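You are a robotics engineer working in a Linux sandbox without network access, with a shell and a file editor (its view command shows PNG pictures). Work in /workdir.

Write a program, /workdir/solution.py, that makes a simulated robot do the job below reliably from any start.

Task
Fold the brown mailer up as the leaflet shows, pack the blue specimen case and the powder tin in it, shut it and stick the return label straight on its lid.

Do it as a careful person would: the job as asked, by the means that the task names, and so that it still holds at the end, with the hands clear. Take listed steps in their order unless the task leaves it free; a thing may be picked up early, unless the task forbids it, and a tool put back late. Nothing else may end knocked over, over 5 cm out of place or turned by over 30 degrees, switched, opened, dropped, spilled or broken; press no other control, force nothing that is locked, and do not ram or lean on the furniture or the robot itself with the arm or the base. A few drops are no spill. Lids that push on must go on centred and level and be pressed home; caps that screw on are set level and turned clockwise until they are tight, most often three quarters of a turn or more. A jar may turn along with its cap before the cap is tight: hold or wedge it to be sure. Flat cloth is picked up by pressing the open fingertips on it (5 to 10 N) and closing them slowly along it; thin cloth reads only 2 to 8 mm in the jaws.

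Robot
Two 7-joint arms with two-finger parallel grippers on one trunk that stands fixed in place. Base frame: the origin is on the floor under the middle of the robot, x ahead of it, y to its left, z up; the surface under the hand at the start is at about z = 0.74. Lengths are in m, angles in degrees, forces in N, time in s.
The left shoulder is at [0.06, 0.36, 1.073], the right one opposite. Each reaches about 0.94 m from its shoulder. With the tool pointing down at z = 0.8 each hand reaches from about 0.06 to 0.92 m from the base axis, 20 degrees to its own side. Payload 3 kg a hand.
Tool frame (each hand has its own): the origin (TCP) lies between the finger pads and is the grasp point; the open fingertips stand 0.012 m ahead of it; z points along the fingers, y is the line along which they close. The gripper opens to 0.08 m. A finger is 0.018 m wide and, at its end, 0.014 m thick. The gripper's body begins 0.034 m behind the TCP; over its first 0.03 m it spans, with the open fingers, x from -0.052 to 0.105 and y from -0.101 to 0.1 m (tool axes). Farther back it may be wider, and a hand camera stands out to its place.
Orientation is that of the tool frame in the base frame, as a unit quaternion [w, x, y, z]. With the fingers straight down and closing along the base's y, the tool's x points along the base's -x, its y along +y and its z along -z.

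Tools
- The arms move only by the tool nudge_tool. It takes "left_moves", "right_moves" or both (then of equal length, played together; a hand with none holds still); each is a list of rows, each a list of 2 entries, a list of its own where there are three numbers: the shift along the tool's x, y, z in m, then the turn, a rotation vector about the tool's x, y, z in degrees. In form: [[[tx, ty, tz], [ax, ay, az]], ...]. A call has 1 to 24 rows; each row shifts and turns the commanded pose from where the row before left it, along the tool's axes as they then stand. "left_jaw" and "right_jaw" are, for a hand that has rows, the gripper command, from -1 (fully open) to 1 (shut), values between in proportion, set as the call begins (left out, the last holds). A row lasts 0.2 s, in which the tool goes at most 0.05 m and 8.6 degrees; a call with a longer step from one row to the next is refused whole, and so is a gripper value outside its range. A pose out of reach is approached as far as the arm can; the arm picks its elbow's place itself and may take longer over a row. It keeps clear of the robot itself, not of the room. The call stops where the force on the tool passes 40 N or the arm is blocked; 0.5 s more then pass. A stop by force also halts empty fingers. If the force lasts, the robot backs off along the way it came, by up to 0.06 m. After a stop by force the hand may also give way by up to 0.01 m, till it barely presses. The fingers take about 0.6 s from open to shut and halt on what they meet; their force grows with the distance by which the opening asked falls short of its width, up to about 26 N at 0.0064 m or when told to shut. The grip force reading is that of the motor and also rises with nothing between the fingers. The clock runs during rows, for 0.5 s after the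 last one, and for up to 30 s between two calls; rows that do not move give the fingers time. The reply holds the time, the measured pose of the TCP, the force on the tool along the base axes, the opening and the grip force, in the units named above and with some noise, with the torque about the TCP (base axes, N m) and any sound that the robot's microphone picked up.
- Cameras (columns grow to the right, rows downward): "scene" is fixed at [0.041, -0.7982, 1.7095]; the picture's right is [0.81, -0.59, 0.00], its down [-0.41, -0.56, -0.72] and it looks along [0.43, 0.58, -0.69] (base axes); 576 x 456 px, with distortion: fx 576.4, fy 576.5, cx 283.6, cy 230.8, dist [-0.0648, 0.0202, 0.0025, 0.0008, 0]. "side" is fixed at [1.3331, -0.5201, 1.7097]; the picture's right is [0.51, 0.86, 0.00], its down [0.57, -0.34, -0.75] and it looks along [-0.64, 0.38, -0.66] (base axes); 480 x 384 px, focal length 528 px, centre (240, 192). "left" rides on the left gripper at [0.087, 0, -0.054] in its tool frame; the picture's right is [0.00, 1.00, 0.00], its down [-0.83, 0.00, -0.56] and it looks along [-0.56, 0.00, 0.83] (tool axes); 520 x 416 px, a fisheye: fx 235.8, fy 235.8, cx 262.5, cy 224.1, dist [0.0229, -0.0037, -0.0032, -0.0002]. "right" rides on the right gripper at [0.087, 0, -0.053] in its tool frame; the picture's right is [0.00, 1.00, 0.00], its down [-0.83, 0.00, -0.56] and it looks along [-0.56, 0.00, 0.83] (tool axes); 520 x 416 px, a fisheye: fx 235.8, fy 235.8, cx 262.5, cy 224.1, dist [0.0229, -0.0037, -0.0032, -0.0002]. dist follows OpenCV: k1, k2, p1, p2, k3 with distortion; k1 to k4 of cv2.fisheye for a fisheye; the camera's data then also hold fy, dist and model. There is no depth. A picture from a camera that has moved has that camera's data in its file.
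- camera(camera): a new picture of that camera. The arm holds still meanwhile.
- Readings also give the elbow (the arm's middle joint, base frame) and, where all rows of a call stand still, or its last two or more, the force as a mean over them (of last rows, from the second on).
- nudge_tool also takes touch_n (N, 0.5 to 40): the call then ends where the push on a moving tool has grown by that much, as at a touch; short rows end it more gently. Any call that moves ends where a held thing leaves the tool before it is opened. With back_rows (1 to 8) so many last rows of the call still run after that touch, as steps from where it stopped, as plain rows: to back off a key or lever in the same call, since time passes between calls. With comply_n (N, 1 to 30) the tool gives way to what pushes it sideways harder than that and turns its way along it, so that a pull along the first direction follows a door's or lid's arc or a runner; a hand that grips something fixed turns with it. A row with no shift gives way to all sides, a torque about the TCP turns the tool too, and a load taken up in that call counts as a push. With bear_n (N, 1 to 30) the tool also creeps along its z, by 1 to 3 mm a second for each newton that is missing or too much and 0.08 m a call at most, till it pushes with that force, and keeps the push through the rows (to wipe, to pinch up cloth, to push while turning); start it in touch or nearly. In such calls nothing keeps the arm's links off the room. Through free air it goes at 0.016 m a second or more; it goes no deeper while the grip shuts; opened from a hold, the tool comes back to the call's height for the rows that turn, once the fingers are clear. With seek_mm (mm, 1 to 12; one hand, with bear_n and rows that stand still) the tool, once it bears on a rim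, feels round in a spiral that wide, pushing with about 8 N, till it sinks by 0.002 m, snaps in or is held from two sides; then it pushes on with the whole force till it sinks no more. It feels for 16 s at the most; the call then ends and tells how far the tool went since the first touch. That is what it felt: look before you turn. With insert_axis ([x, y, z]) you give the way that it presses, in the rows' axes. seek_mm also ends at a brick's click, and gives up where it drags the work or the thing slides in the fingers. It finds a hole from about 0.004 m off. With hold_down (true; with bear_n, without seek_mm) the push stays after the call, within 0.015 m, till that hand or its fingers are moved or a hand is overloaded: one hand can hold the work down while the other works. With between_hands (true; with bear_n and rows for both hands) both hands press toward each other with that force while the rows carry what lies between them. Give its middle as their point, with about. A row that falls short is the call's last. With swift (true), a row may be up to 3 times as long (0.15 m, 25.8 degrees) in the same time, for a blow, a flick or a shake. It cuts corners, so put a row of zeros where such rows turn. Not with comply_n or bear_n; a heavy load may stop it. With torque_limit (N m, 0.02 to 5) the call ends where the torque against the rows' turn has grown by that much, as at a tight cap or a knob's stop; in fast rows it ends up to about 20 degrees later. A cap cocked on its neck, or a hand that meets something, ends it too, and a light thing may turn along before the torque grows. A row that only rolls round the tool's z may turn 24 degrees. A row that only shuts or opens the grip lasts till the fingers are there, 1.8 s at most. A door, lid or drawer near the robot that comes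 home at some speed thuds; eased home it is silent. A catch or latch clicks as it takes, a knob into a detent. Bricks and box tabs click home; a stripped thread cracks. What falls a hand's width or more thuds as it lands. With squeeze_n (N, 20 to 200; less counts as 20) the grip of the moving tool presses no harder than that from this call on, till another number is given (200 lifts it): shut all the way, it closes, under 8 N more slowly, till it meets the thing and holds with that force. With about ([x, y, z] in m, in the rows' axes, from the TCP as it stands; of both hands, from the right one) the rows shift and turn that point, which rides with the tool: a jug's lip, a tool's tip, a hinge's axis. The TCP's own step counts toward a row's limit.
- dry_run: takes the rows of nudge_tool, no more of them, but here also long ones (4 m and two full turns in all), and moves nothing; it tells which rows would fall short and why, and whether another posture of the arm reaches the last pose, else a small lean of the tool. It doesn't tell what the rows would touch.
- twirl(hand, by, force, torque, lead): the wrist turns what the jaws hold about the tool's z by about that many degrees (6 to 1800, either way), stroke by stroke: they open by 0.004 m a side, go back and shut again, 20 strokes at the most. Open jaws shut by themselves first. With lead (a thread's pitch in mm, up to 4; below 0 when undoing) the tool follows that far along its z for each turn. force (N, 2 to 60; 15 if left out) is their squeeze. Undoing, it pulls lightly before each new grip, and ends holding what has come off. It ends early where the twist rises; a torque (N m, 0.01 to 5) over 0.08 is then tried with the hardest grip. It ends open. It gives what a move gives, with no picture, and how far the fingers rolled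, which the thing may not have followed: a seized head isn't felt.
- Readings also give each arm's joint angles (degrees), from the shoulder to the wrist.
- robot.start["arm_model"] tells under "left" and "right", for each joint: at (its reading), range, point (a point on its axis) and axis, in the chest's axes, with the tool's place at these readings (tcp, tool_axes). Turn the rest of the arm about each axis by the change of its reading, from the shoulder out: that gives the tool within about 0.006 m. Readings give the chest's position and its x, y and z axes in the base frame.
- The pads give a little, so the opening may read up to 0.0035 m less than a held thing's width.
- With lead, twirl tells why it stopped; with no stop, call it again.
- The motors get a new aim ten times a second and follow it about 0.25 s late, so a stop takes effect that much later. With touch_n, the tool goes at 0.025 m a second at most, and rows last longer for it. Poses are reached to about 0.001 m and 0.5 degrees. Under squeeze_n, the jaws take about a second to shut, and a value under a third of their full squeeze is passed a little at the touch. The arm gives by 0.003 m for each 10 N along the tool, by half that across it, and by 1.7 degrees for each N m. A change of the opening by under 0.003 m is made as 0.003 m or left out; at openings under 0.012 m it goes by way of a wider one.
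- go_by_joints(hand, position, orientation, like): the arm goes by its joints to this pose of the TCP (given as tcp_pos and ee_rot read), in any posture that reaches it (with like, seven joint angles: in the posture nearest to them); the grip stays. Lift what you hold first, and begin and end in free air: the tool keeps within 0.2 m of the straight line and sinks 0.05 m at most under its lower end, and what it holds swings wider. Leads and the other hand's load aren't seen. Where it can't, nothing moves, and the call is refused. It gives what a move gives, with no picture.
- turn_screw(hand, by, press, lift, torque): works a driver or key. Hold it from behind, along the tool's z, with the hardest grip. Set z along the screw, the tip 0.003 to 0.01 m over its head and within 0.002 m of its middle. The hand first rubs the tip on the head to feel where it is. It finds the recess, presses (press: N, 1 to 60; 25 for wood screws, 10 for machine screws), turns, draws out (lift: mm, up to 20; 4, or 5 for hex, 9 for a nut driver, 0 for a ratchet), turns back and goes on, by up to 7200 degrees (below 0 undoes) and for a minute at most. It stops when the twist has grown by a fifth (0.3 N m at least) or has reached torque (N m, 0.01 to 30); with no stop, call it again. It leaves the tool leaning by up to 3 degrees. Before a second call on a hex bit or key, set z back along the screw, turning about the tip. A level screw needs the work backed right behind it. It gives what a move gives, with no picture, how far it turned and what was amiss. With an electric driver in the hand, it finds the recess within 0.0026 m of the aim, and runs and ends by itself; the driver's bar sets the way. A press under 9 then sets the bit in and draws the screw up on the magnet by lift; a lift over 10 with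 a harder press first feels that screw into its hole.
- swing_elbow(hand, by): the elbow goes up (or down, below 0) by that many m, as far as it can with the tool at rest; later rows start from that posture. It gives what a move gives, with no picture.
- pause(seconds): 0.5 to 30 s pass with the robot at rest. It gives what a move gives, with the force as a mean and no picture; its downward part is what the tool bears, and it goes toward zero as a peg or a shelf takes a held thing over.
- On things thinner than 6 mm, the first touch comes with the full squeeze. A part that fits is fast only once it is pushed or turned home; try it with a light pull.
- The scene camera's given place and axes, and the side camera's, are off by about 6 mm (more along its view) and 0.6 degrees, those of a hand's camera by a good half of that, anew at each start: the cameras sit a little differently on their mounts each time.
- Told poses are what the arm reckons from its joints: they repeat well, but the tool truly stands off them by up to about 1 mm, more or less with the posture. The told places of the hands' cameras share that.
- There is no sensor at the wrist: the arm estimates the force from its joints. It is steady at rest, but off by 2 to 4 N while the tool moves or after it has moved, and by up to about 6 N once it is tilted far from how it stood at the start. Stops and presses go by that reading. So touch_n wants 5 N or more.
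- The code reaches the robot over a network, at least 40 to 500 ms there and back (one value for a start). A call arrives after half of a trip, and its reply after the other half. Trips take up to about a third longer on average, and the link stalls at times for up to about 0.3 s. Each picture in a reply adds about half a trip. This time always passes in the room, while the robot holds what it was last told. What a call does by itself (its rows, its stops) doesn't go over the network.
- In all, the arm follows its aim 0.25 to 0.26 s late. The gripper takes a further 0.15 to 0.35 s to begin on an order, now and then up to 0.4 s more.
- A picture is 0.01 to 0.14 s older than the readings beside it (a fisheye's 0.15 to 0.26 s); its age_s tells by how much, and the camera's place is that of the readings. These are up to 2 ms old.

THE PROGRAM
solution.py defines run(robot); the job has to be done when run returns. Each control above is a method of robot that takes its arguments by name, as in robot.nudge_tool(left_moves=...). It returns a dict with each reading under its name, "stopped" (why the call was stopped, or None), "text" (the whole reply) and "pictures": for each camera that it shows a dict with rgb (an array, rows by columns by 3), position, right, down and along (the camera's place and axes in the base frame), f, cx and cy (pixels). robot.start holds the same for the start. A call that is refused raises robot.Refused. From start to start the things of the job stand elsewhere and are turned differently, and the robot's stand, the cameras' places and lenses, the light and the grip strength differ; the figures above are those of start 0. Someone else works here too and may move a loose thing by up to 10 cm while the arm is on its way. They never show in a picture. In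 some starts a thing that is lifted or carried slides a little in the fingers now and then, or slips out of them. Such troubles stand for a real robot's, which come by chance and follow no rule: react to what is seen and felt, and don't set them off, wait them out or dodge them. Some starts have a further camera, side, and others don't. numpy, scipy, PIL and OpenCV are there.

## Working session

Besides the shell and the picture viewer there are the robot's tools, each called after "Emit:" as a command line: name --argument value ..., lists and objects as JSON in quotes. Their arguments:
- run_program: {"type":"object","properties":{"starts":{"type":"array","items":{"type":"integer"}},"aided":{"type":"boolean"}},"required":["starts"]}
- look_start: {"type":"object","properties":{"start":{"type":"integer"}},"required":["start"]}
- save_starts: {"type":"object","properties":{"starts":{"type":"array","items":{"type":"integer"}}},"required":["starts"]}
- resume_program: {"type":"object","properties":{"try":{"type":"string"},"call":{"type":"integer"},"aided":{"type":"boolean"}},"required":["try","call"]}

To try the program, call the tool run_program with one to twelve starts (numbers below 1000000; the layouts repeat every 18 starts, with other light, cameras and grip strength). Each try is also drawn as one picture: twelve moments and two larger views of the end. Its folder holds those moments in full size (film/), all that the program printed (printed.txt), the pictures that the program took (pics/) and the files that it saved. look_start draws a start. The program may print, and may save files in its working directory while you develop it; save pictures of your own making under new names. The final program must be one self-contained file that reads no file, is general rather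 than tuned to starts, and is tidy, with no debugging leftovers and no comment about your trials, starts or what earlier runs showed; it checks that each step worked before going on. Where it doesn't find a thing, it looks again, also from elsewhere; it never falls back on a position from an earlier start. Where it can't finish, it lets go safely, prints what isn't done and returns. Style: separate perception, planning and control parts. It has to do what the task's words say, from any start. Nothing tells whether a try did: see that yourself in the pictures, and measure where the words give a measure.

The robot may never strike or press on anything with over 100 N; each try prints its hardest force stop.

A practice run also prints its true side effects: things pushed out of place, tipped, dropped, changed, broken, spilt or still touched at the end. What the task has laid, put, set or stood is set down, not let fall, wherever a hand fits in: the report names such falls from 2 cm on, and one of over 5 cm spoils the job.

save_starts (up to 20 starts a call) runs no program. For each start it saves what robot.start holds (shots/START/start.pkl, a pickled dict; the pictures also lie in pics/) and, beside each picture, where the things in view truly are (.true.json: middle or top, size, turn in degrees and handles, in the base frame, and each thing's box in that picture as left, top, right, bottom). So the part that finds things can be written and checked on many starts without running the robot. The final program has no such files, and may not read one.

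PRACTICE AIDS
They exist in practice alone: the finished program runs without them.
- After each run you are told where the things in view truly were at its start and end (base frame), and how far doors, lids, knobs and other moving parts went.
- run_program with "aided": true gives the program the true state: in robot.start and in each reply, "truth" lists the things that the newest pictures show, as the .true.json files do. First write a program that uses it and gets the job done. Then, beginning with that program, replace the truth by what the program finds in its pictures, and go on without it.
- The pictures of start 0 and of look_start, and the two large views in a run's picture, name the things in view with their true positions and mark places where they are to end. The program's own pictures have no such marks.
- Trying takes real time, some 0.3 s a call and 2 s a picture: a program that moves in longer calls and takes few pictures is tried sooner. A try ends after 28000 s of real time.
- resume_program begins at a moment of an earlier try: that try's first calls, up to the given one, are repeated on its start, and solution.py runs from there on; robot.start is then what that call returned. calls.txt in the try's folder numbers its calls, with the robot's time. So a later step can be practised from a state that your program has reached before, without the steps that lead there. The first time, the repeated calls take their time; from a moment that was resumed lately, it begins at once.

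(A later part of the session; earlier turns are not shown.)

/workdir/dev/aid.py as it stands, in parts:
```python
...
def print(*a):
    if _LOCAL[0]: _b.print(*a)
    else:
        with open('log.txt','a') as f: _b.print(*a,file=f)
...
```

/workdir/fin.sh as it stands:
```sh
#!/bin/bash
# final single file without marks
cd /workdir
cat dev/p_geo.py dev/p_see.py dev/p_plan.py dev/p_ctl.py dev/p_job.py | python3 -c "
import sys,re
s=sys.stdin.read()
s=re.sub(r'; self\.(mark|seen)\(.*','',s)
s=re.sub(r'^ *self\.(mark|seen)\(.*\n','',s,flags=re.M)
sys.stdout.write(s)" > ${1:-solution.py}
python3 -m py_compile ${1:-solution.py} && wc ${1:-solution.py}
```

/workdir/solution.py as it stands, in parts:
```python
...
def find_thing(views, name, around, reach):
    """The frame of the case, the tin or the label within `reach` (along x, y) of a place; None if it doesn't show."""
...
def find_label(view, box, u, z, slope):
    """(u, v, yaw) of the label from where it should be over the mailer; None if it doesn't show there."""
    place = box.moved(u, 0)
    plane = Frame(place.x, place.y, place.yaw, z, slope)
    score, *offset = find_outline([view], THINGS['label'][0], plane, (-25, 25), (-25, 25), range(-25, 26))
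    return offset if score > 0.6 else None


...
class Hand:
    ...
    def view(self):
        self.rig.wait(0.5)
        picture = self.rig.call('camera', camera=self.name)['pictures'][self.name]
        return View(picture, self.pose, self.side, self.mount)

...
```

```bash
cd /workdir && sed -n 860,1367p solution.py
```

```text
            views = [hand.view() for hand in (self.left, self.right)]
            guess = search_blank(views)
            middle = Frame(**guess).moved(50, 0, -guess['yaw'])
            self.left.fly(home(middle.moved(-130, 70), LEFT))
            for hand in (self.right, self.left):
                for yaw in (45, -135, -90):
                    hand.fly(viewpoint(middle.x, middle.y, height, yaw * hand.side))
                    views.append(hand.view())
                hand.fly(home(middle.moved(-130, aside * hand.side), hand.side))
                views.append(hand.view())
            state, mounts, agreement = fit_mailer(views, guess, {'x': 20, 'y': 20, 'yaw': 5}, calibrate=True)
            self.state.update(state)
            for side, mount in mounts.items():
                self.hand[side].mount[:] = mount
            self.edge = find_table_edge(views)
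            for name, side in (('case', LEFT), ('tin', LEFT), ('label', RIGHT)):
                outer = [view for view in views if view.side == side][::4]
                self.things[name] = find_thing(outer, name, (middle.x, middle.y + 350 * side), (240, 200))
            if agreement > 0.7 and self.edge and all(self.things.values()):
                self.site = choose_site(self.edge, **self.things)
                return
        raise Trouble('not all of the mailer, the case, the tin and the label were found')

    def locate(self, side, in_doubt=(), twist=0):
        """Looks at the mailer and brings its state up to date."""
        hand, stand = self.ready(side, twist=twist), self.stand
        self.views = []
        for u, v, z, yaw in ((25, 110, 240, -90), (-40, 130, 280, -50), (60, 150, 280, -120)):
            hand.move(stand.pose(u, v * side, z, attitude(0, 10 * side, yaw * side)), opening=80, unload=True)
            self.views.append(hand.view())
            state, agreement = find_mailer(self.views, self.state, in_doubt)
            if agreement > 0.6:
                self.state = state
                return self.box
        raise Trouble('the mailer does not look as it should')

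    def confirm(self, side, least, twist=0):
        """Looks whether the named folds have reached these angles."""
        self.locate(side, least, twist)
        self.park(side)
        for name, angle in least.items():
            if self.state[name] < angle:
                raise Trouble(f'the {name} stands at only {self.state[name]:.0f} degrees')

    def find(self, name, side):
        """Looks for a thing from right above it; if it is gone, from higher up and on the way to the mailer."""
        hand, last, stand = self.hand[side], self.things[name], self.stand
        beside = stand.y + side * max(200, side * (last.y - stand.y))
        for x, y, z in ((last.x, beside, 130 + THINGS[name][1]), (last.x - 30, beside, 250),
                        (stand.x, stand.y + 220 * side, 250), (stand.x - 20, stand.y + 60 * side, 250)):
            hand.move(viewpoint(x, y, z, -90 * side), opening=80)
            views = [hand.view()]
            thing = find_thing(views, name, (x, y), (140, 140))
            if thing:
                self.things[name] = thing
                return thing
        raise Trouble(f'the {name} is nowhere to be seen')

    def make_sure_of(self, name, hand):
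        """Takes a last look before a grip."""
        last = self.things[name]
        views = [hand.view()]
        thing = find_thing(views, name, (last.x, last.y), (10, 10))
        if not thing or math.hypot(thing.x - last.x, thing.y - last.y) > 8:
            raise Trouble(f'the {name} is not where it seemed to be')

    def withdraw(self):
        """Puts back what is being carried, lets go and takes both hands out of the way."""
        hands = sorted(self.hand.values(), key=lambda hand: hand.loaded)
        for hand in hands:
            hand.least_width = 0
        for hand in hands:
            if hand.taken_from:
                hand.push(hand.raised(100), *hand.taken_from, speed=80)
                hand.taken_from = None
            hand.jaws(min(80, hand.width + 12), squeeze_n=200)
            hand.push(hand.shifted((0, 0, 14)), speed=50, unload=True)
            hand.loaded = False
            hand.push(hand.backed(60), speed=100)
            hand.push(home(self.stand, hand.side, hand.pose[1]), speed=120)

    def attempt(self, step, *arguments):
        """Does a step; after trouble it clears the hands, looks how things stand and tries again."""
        for tried in range(4):
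            try:
                if tried:
                    for side in SIDES:
                        self.locate(side, FOLDS)
                        self.park(side)
                return step(*arguments)
            except Trouble as trouble:
                reason = str(trouble)
                print(f'Trouble: {reason}.')
                self.withdraw()
        raise Trouble(reason)


class Job(Bench):
    """The steps. Each begins and ends with both hands free, and raises Trouble if it did not work."""

    def steps(self):
        return [('fold the back wall up', self.crease_walls),
                ('fold the front wall up', self.push_front_wall),
                ('fold the left ears in', self.fold_ears, LEFT),
                ('fold the right ears in', self.fold_ears, RIGHT),
                ('raise the right wall', self.raise_right_wall),
                ('lock the right wall', self.lock_right_wall),
                ('raise and lock the left wall', self.lock_left_wall),
                ('pack the case', self.pack, 'case', 29),
                ('pack the tin', self.pack, 'tin', -29),
                ('fold the wings and the flap, and shut the lid', self.close_lid),
                ('lay the label on the lid', self.lay_label),
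                ('press the label down', self.press_label)]

    # The front and back walls. A crease keeps only half of its fold, so each is bent far beyond upright.

    def crease_walls(self):
        if self.state['back wall'] > 50 and self.state['front wall'] > 28:
            return
        self.take_front_wall()
        if self.state['back wall'] < 50:
            self.flip_base()
        box, right = self.box, self.right
        self.pin()
        right.move(*[swung(box, right.start, -HALF, a) for a in sweep(0, 53)], speed=100)
        right.jaws(80)
        right.move(right.shifted((-18, 0, 2)), right.shifted((-18, 0, 25)), speed=50, unload=True)
        self.park(RIGHT, right.shifted((0, 0, 45)))
        self.park(LEFT, self.left.raised(120))
        self.state['front wall'] = 44
        self.confirm(LEFT, {'front wall': 28, 'back wall': 50})

    def drag_to_edge(self):
        """Slides the flat blank under two fingertips till its front wall overhangs the table."""
        hand, axes = self.left, attitude(0, 0, -60)
        for _ in range(9):
            box = self.locate(LEFT)
            if front_wall_overhangs(box, self.edge, self.site):
                return box
            hand.move(box.pose(50, 0, 60, axes))
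            hand.move(box.pose(50, 0, 12, axes), speed=100)
            hand.press(11)
            hand.push(*drag_way(hand.start, box, self.edge, self.site), speed=50, bear_n=20)
            hand.move(hand.raised(120), unload=True)
            self.expect_at(self.site)
        raise Trouble('the blank did not come to the edge of the table')

    def pin(self):
        """Holds the blank to the table by its left side panel."""
        box, axes = self.box, attitude(0, 0, -90)
        hand = self.ready(LEFT, axes, 50)
        hand.move(box.pose(0, 170, 50, axes), opening=80)
        hand.move(box.pose(0, 170, 11, axes), speed=100)
        hand.press(11)
        hand.bear(28)

    def take_front_wall(self):
        """Grips the front wall with the right hand and sets the blank square on the site."""
        box = self.drag_to_edge()
        self.pin()
        right = self.ready(RIGHT, twist=55)
        right.move(box.pose(0, -55, 140, attitude(0, 0, 90)), box.pose(-60, -55, 80, attitude(-25, 0, 90)),
                   overhang_grip(box, -22, 20), opening=80)
        right.move(overhang_grip(box, -22, -8), overhang_grip(box, 0, -5), overhang_grip(box), speed=100)
        right.grip(1.5, 5.5)
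        self.left.move(self.left.raised(120), unload=True)
        right.move(*carried(right.start, box, self.site), speed=100)
        self.expect_at(self.site)
        self.state['front wall'] = 32
        self.locate(LEFT, twist=45)

    def flip_base(self):
        """Holds the lid down and tips the base over onto it and back."""
        box, right, axes = self.box, self.right, attitude(20, 0, -179)
        left = self.ready(LEFT, axes, 65)
        left.move(box.pose(178, 82, 80, axes), opening=60)
        left.move(box.pose(178, 82, 12, axes, (9, 0, TIP)), speed=100)
        left.press(15)
        held = right.start
        right.move(*flip_way(box, held, 0, 130), speed=100)
        right.push(*flip_way(box, held, 130, 142), speed=25)
        self.rig.wait(2)
        right.move(*flip_way(box, held, 130, 80), speed=100)
        self.park(LEFT, left.backed(50), box.pose(150, 240, 170, axes))
        right.move(*flip_way(box, held, 80, 0), speed=100)
        self.state.update({'back wall': 66, 'lid': 1})
        self.confirm(LEFT, {'back wall': 50}, 45)

    def push_front_wall(self):
        box = self.box
        self.pin()
        right = self.ready(RIGHT, DOWN, 30)
        right.move(box.pose(-60, -90, 110), box.pose(-122, -30, 70), box.pose(-122, -30, 10), opening=0)
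        right.move(*front_push_way(box, 30, 120), speed=100)
        right.push(*front_push_way(box, 120, 141), speed=20)
        self.rig.wait(2)
        right.move(*front_push_way(box, 114, 90), box.pose(-85, -30, 48), box.pose(-85, -50, 100), speed=120)
        self.park(RIGHT)
        self.park(LEFT, self.left.raised(120))
        self.state['front wall'] = 73
        self.confirm(LEFT, {'front wall': 64})

    def hold_front(self, side, lean=35, v=60, z=53, tilt=0):
        """Holds the box down by its front wall, and moves it back to the site if it has strayed."""
        box, hand = self.locate(side), self.hand[side]
        place, axes = front_grip(box, side, lean, v, z, tilt)
        hand.move(box.pose(-70, 120 * side, 225, axes), *[(place + box.axes @ (-0.01, 0, up), axes) for up in (0.095, 0.045)],
                  opening=50)
        hand.move((place, axes), speed=100)
        hand.grip(1.5, 5.5)
        self.state['front wall'] = 90
        if math.hypot(box.x - self.site.x, box.y - self.site.y) > 20 or abs(box.yaw - self.site.yaw) > 6:
            hand.move(*carried(hand.start, box, self.site), speed=60)
            self.expect_at(self.site)
            self.locate(-side)
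        hand.move(hand.shifted((0, 0, -3)), speed=20)

    def let_go(self, side, rest=73):
        hand = self.hand[side]
        hand.jaws(50)
        self.park(side, hand.raised(120), hand.shifted((30, 160 * side, 90)))
        self.state['front wall'] = rest

    # The ears and the side walls

    def fold_ears(self, side):
        self.hold_front(-side)
        box = self.box
        hand = self.ready(side, ear_pose(box, side, -1, 0, 0)[1])
        hand.move(box.pose(-70, 170 * side, 130, attitude(0, 38 * side, 90 * side)), ear_pose(box, side, -1, 0, 50, gap=25), opening=80)
        hand.move(ear_pose(box, side, -1, 0, 35, gap=10), *front_ear_way(box, side, 0, 150), speed=100)
        self.rig.wait(2)
        hand.move(*front_ear_way(box, side, 150, 90), box.pose(-30, 170 * side, 50, attitude(0, 38 * side, 90 * side)),
                  *[ear_pose(box, side, 1, 0, 21, radius, 20) for radius in (58, 38)], speed=150)
        hand.move(*[ear_pose(box, side, 1, a, 21) for a in sweep(0, 110, 10)], speed=100)
        hand.move(ear_pose(box, side, 1, 90, 21), hand.shifted((0, 60 * side, 10)), hand.shifted((-20, 100 * side, 70)), speed=150)
        self.tuck_back_ear(side)
        self.let_go(-side)
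        ears = [f'{hand.name} front ear', f'{hand.name} back ear']
        self.state.update(dict.fromkeys(ears, 86))
        self.confirm(-side, dict.fromkeys(ears, 60))

    def tuck_back_ear(self, side):
        box, axes = self.box, attitude(-10, 0, 0)
        hand = self.ready(side, axes)
        hand.move(*[tuck_pose(box, side, 60, z, 20) for z in (100, 60)], opening=80)
        hand.move(tuck_pose(box, side, 60, gap=20), *[tuck_pose(box, side, a) for a in sweep(60, 155, 10)], speed=100)
        self.rig.wait(2)
        hand.move(*[tuck_pose(box, side, a) for a in sweep(155, 90, 15)], tuck_pose(box, side, 85, gap=15),
                  tuck_pose(box, side, 85, 100, 25), speed=150)
        self.park(side, box.pose(0, 230 * side, 170, axes))

    def lift_side(self, side, lean):
        """Tips the box to get a finger under the side panel, and creases that at the base."""
        box, holder = self.box, self.hand[-side]
        hand = self.ready(side, attitude(0, 45 * side, 90 * side))
        held = holder.start
        hand.move(*[lift_pose(box, side, 236, z) for z in (110, 60)], opening=80)
        holder.move(*[swung(box, held, HALF, a) for a in (6, 12, 18, 24)], speed=100)
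        hand.move(*[lift_pose(box, side, v, z) for v, z in ((236, 18), (202, 18), (196, 45))], speed=120)
        holder.move(*[swung(box, held, HALF, a) for a in (18, 12, 8, 4)], speed=80)
        holder.move(held, swung(box, held, -HALF, -lean), speed=20)
        hand.move(*lift_way(box, side, (112, 25, 50), (106, 55, 68)), speed=100)
        hand.move(*lift_way(box, side, (80, 66, 66), (72, 42, 42), (52, 36, 36)), speed=100)
        hand.move(*lift_way(box, side, (52, 44, 90)), speed=70)
        self.rig.wait(1.5)
        way = [lift_pose(box, side, v, z) for v, z in ((140, 40), (200, 70), (220, 130))]
        hand.move(*way, home(box, side, way[-1][1]), speed=150)
        self.state.update(side_folds(side, 45, 2, 2))

    def raise_right_wall(self):
        self.hold_front(LEFT)
        self.lift_side(RIGHT, 8)
        self.let_go(LEFT)
        self.confirm(RIGHT, {'right outer wall': 30})

    def brace(self):
        """Drags the left back ear by its top edge till the back wall stands upright, and holds both left ears down."""
        box = self.locate(LEFT)
        lean = 90 - self.state['back wall']
        u = back_ear_corner(lean)[0] - 31
        way = [level_pose(box, LEFT, *place) for place in ((0, 190, 110), (u, 130, 68), (u, 81.5, 68))]
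        hand = self.ready(LEFT, way[0][1])
        hand.move(*way, opening=45)
        hand.move(level_pose(box, LEFT, u, 81.5, 55), speed=15, touch_n=6)
        way = [hand.shifted(box.axes @ (back_ear_corner(a) - back_ear_corner(lean))) for a in np.linspace(lean, 0, 15)]
        hand.bear(14, STILL * 3 + hand.rows(way, 100)[0] + STILL * 3, (0, 0, -1))
        hand.bear(22, axis=(0, 0, -1))

    def roll_side(self, side):
        """Comes in under the raised side panel and rolls it over the ears, till both its walls lie between the jaws."""
        box = self.box
        hand = self.ready(side, attitude(0, 45 * side))
        hand.move(*[roll_pose(box, side, v, z, 45, 55) for v, z in ((255, 110), (250, 45))], opening=55)
        hand.move(*[roll_pose(box, side, v, z, 45, 55) for v, z in ((248, 30), (215, 30), (185, 48), (130, 48))], speed=100)
        hand.move(roll_pose(box, side, 90, 48, 45, 55), speed=60)
        for opening, *place in ((55, 42, 30, 55), (55, 34, 15, 42), (42, 28, 6, 28), (28, 24, 0, 22)):
            hand.move(roll_pose(box, side, 90.5, *place), opening=opening, speed=40)
        self.state.update(side_folds(side, 51, 50, 65))
        self.seat_tab(side)
        hand.jaws(24, squeeze_n=200)
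        self.park(side, hand.raised(130), box.pose(-15, 220 * side, 160))
        self.state.update(side_folds(side, 90, 90, 90))

    def seat_tab(self, side):
        """Pinches the double wall and presses on its top with the palm; the hand sinks as the tab enters the slot."""
        box, hand = self.box, self.hand[side]
        for opening in (0, 9.1, 9.4, 8.8, 9.1, 0):
            hand.move(roll_pose(box, side, 90, 27.5, 0, 10), opening=opening, speed=2.5, squeeze_n=20)
            if hand.width < 11:
                hand.bear(30)
                hand.jaws(14)
                hand.bear(30)
                if box.local(hand.tip)[2] < 20.5:
                    return
            hand.jaws(22)
            hand.move(roll_pose(box, side, 90, 24, 0, 10), speed=40, unload=True)
        raise Trouble(f'the {hand.name} wall did not lock')

    def lock_right_wall(self):
        """The wall only goes over ears whose walls stand upright, so the left hand keeps them so."""
        self.hold_front(RIGHT, 0, 35, 50, 2)
        self.brace()
        self.let_go(RIGHT, 88)
        self.roll_side(RIGHT)
        left = self.left
        left.move(*[left.shifted((0, v, z)) for v, z in ((0, 14), (70, 25), (110, 70))], unload=True, speed=120)
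        self.park(LEFT)
        self.state['back wall'] = 90
        self.confirm(RIGHT, {'right outer wall': 78})

    def lock_left_wall(self):
        self.hold_front(RIGHT, tilt=2)
        if self.state['left outer wall'] < 30:
            self.lift_side(LEFT, 0)
        self.roll_side(LEFT)
        self.let_go(RIGHT, 89)
        self.confirm(LEFT, {'left outer wall': 78})

    # Packing

    def is_packed(self, thing):
        return thing is not None and np.all(abs(self.box.local(thing.origin)[:2]) < (HALF - 15, SIDE - 25))

    def pack(self, name, v):
        hand, box = self.ready(LEFT), self.box
        if not self.is_packed(self.find(name, LEFT)):
            grip = item_grip(box, name, self.things[name])
            hand.move(grip.pose(0, 0, 100), grip.pose(0, 0, 40))
            self.make_sure_of(name, hand)
            if hand.move(grip.pose(0, 0, 9), speed=25, touch_n=8):
                raise Trouble(f'the fingers did not get down beside the {name}')
            hand.grip(44, 52)
            way = carry_way(box, grip, v)
            hand.taken_from = way[-2::-1] + [grip.pose(0, 0, 11)]
            hand.move(*way, unload=True, speed=150)
            hand.move(box.pose(-7, v, 22), speed=25, touch_n=8)
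            if box.local(hand.tip)[2] > 40:
                raise Trouble(f'the {name} did not go down into the box')
            hand.taken_from = None
            hand.jaws(hand.width + 5)
            hand.move(box.pose(-7, v, 100), box.pose(-25, v, 130), box.pose(-25, 230, 160), speed=150)
        box = self.locate(LEFT)
        self.park(LEFT)
        if not self.is_packed(find_thing(self.views, name, (box.x, box.y), (30, 60))):
            raise Trouble(f'the {name} is not seen in the box')

    # The lid

    def hold_side(self):
        """Presses the box to the table by the top of its left wall."""
        way = [level_pose(self.box, LEFT, -7, v, z) for v, z in ((200, 130), (130, 80), (83, 76))]
        hand = self.ready(LEFT, way[0][1])
        hand.move(*way, opening=50)
        hand.press(18)

    def fold_wing(self, side):
        """Folds a wing onto the lid and keeps both in the grip."""
        box, axes = self.box, attitude(0, 72 * side, 90 * side)
        hand = self.ready(side, axes)
        hand.move(box.pose(100, 170 * side, 150, axes), opening=50)
        hand.move(wing_pose(box, side, 0, 15), *[wing_pose(box, side, a) for a in sweep(0, 140, 10)], speed=100)
        hand.move(box.pose(HALF - MID, side * 46, 120, axes), speed=50)
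        hand.grip(4.5, 9)
        self.rig.wait(2)
        self.state[f'{hand.name} wing'] = 100

    def leave(self, side):
        """Takes a hand off a wing or off the wall."""
        hand = self.hand[side]
        if hand.width < 20:
            hand.move(hand.shifted((-26, 0, 0)), opening=80, speed=45)
        else:
            hand.move(hand.shifted((0, 0, 12)), speed=100)
        self.park(side, hand.shifted((0, 50 * side, 5)), hand.shifted((0, 110 * side, 50)))

    def fold_flap(self):
        box, hand = self.box, self.ready(LEFT, DOWN)
        hand.move(box.pose(40, 170, 250), flap_pose(box, 0, 85, 15), opening=80)
        hand.move(flap_pose(box, 0, gap=12), *[flap_pose(box, a) for a in sweep(0, 130, 10)], speed=100)
        self.rig.wait(2)
        hand.move(*[flap_pose(box, a, gap=4) for a in sweep(130, 70, 15)], box.pose(0, 76, 240), box.pose(40, 190, 240), speed=150)
        self.state['flap'] = 71

    def shut_lid(self):
        box, hand = self.box, self.ready(RIGHT, twist=20)
        way = shut_way(box)
        hand.move(box.pose(40, -150, 245, attitude(15, 0, 90)), box.pose(45, -10, 235, attitude(20, 0, 90)), way[0], opening=STRADDLE)
        hand.move(*way[1:], speed=50)
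        hand.move(lid_pose(box, 72, -5), lid_pose(box, 80), lid_pose(box, 86), speed=40)
        hand.move(lid_pose(box, 90), speed=10)
        hand.bear(12)
        if box.local(hand.tip)[2] > 68:
            raise Trouble('the lid does not go down')
        self.park(RIGHT, hand.raised(150))
        self.state.update({'lid': 91, 'flap': 88})

    def close_lid(self):
        self.hold_side()
        if self.state['lid'] < 10:
            self.fold_wing(RIGHT)
            self.leave(LEFT)
            self.fold_flap()
            self.fold_wing(LEFT)
            self.leave(LEFT)
            self.locate(LEFT)
            self.hold_side()
            self.leave(RIGHT)
        self.confirm(RIGHT, {'left wing': 80, 'right wing': 80, 'flap': 55})
        self.shut_lid()
        self.leave(LEFT)
        self.confirm(LEFT, {'lid': 85, 'flap': 78})

    # The label

    def take_label(self):
        """Pinches the label's free end and peels it off the feeder; gives the hand's attitude to it."""
        hand = self.ready(RIGHT, twist=45)
        label = self.find('label', RIGHT)
        axes = label_attitude(label)
        hand.fly(label_pose(label, axes, -40, 190))
        hand.move(label_pose(label, axes, -70, 130))
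        self.make_sure_of('label', hand)
        hand.move(label_pose(label, axes, -55, 85), opening=36)
        hand.move(label_pose(label, axes, -21, 78), speed=60)
        hand.jaws(0)
        hand.move(label_pose(label, axes, -10, 100), label_pose(label, axes, 8, 135), speed=25)
        hand.move(label_pose(label, axes, 0, 160), speed=50)
        return axes

    def lay_label(self):
        """The right hand lays the label on, and the left one holds it there while the right one lets go."""
        right, axes, hold = self.right, self.take_label(), attitude(42, 0, -179)
        box = self.locate(LEFT)
        left = self.ready(LEFT, hold, 50)
        left.move(box.pose(110, 0, 130, hold))
        right.move(*[label_pose(box, axes, 3.7, z) for z in (160, 130)], speed=120)
        for v in (0, 25):
            left.move(box.pose(110, v, 130 + v, hold))
            views = [left.view()]
            offset = find_label(views[0], box, 19, 114, 57)
            if offset:
                break
        else:
            raise Trouble('the label is not in the hand')
        u, v, yaw = offset - np.clip(offset, (-3, -3, -1), (3, 3, 1))
        right.move(*lay_way(box.moved(0, 0, -yaw).moved(-u, -v), axes), speed=30)
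        left.move(box.pose(50, 0, 100, hold), box.pose(24, 0, 76, hold, (9, 0, TIP)), opening=14, speed=100)
        left.press(8)
        right.jaws(12)
        right.move(right.shifted((-15, 0, 3)), right.shifted((-45, 0, 13)), speed=30)
        self.park(LEFT, left.shifted((0, 0, 20)), box.pose(110, 60, 150, hold))
        right.move(box.pose(-70, 0, 130, axes))
        right.fly(box.pose(-20, -60, 190, attitude(0, 0, 90)))

    def press_label(self):
        hand, axes = self.right, attitude(0, 0, 90)
        label = self.look_at_label()
        hand.move(label.pose(0, -40, 150, axes), label.pose(0, 0, 75, axes), opening=0)
        for u in (0, 14, 27, -13, -26):
            for v in (0, -22, -11, 11, 22):
                hand.move(label.pose(u, v, 69, axes), speed=100, unload=True)
                hand.press(7.5)
                hand.move(hand.shifted((0, 0, 6)), speed=100, unload=True)
        self.park(RIGHT, hand.raised(150))
        self.look_at_label()

    def look_at_label(self):
        for side in (RIGHT, LEFT):
            box = self.locate(side)
            offset = find_label(self.views[-1], box, 0, TOP, 0)
            self.park(side)
            if offset:
                return box.moved(*offset)
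        raise Trouble('the label is not seen on the lid')


def run(robot):
    job = Job(robot)
    steps = job.steps()
    try:
        job.survey()
        while steps:
            job.attempt(*steps[0][1:])
            del steps[0]
        print('The mailer is folded, packed, shut and labelled.')
    except Trouble as trouble:
        print(f'Gave up, because {trouble}. Not done:', '; '.join(step[0] for step in steps))
```

```bash
cd /workdir; python3 -m pyflakes solution.py 2>&1 | head; grep -n "views = \[" dev/p_*.py; grep -n "seen(" dev/p_*.py
```

```text
python3.13: No module named pyflakes
dev/p_job.py:41:            views = [hand.view() for hand in (self.left, self.right)]
dev/p_job.py:68:        self.views = []
dev/p_job.py:94:            views = [hand.view()]
dev/p_job.py:104:        views = [hand.view()]
dev/p_job.py:503:            views = [left.view()]
dev/p_job.py:55:            self.seen('survey', views, guess, agreement)
dev/p_job.py:74:                self.state = state; self.seen('locate', self.views, state, agreement)
dev/p_job.py:76:            self.seen('lost', self.views, self.state, agreement)
dev/p_job.py:97:                self.things[name] = thing; self.seen(name, views, None, 0)
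dev/p_job.py:105:        thing = find_thing(views, name, (last.x, last.y), (10, 10)); self.seen('near ' + name, views, None, thing)
dev/p_job.py:504:            offset = find_label(views[0], box, 19, 114, 57); self.seen('held', views, None, offset)
dev/p_job.py:534:            offset = find_label(self.views[-1], box, 0, TOP, 0); self.seen('stuck', self.views, None, offset)
```

```bash
cd /workdir && python3 - <<'E'
p='dev/p_job.py'
s=open(p).read()
s=s.replace("""            views = [hand.view()]
            thing = find_thing(views, name, (x, y), (140, 140))
""","""            view = hand.view()
            thing = find_thing([view], name, (x, y), (140, 140))
""").replace("self.seen(name, views, None, 0)","self.seen(name, [view], None, 0)")
s=s.replace("""        last = self.things[name]
        views = [hand.view()]
        thing = find_thing(views, name, (last.x, last.y), (10, 10)); self.seen('near ' + name, views, None, thing)""","""        last, view = self.things[name], hand.view()
        thing = find_thing([view], name, (last.x, last.y), (10, 10)); self.seen('near ' + name, [view], None, thing)""")
s=s.replace("""            views = [left.view()]
            offset = find_label(views[0], box, 19, 114, 57); self.seen('held', views, None, offset)""","""            view = left.view()
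            offset = find_label(view, box, 19, 114, 57); self.seen('held', [view], None, offset)""")
open(p,'w').write(s)
E
./fin.sh; python3 - <<'E'
import ast,re
s=open('/workdir/solution.py').read()
t=ast.parse(s)
names=[]
for n in ast.walk(t):
    if isinstance(n,(ast.FunctionDef,ast.ClassDef)): names.append(n.name)
for n in t.body:
    if isinstance(n,ast.Assign):
        for x in ast.walk(n.targets[0]):
            if isinstance(x,ast.Name): names.append(x.id)
    if isinstance(n,(ast.Import,ast.ImportFrom)):
        names+= [a.asname or a.name for a in n.names]
for n in set(names):
    if len(re.findall(r'\b'+n+r'\b',s))<2: print('unused',n)
for f in ast.walk(t):
    if isinstance(f,ast.FunctionDef):
        st={x.id for x in ast.walk(f) if isinstance(x,ast.Name) and isinstance(x.ctx,ast.Store)}|{a.arg for a in f.args.args}
        ld={x.id for x in ast.walk(f) if isinstance(x,ast.Name) and isinstance(x.ctx,ast.Load)}
        u=st-ld-{'_','self'}
        if u: print(f.name,u)
print(max(map(len,s.splitlines())), re.findall(r'truth|open\(|pickle|mark\(|seen\(',s))
E
```

```text
 1366  7793 63792 solution.py
136 []
```

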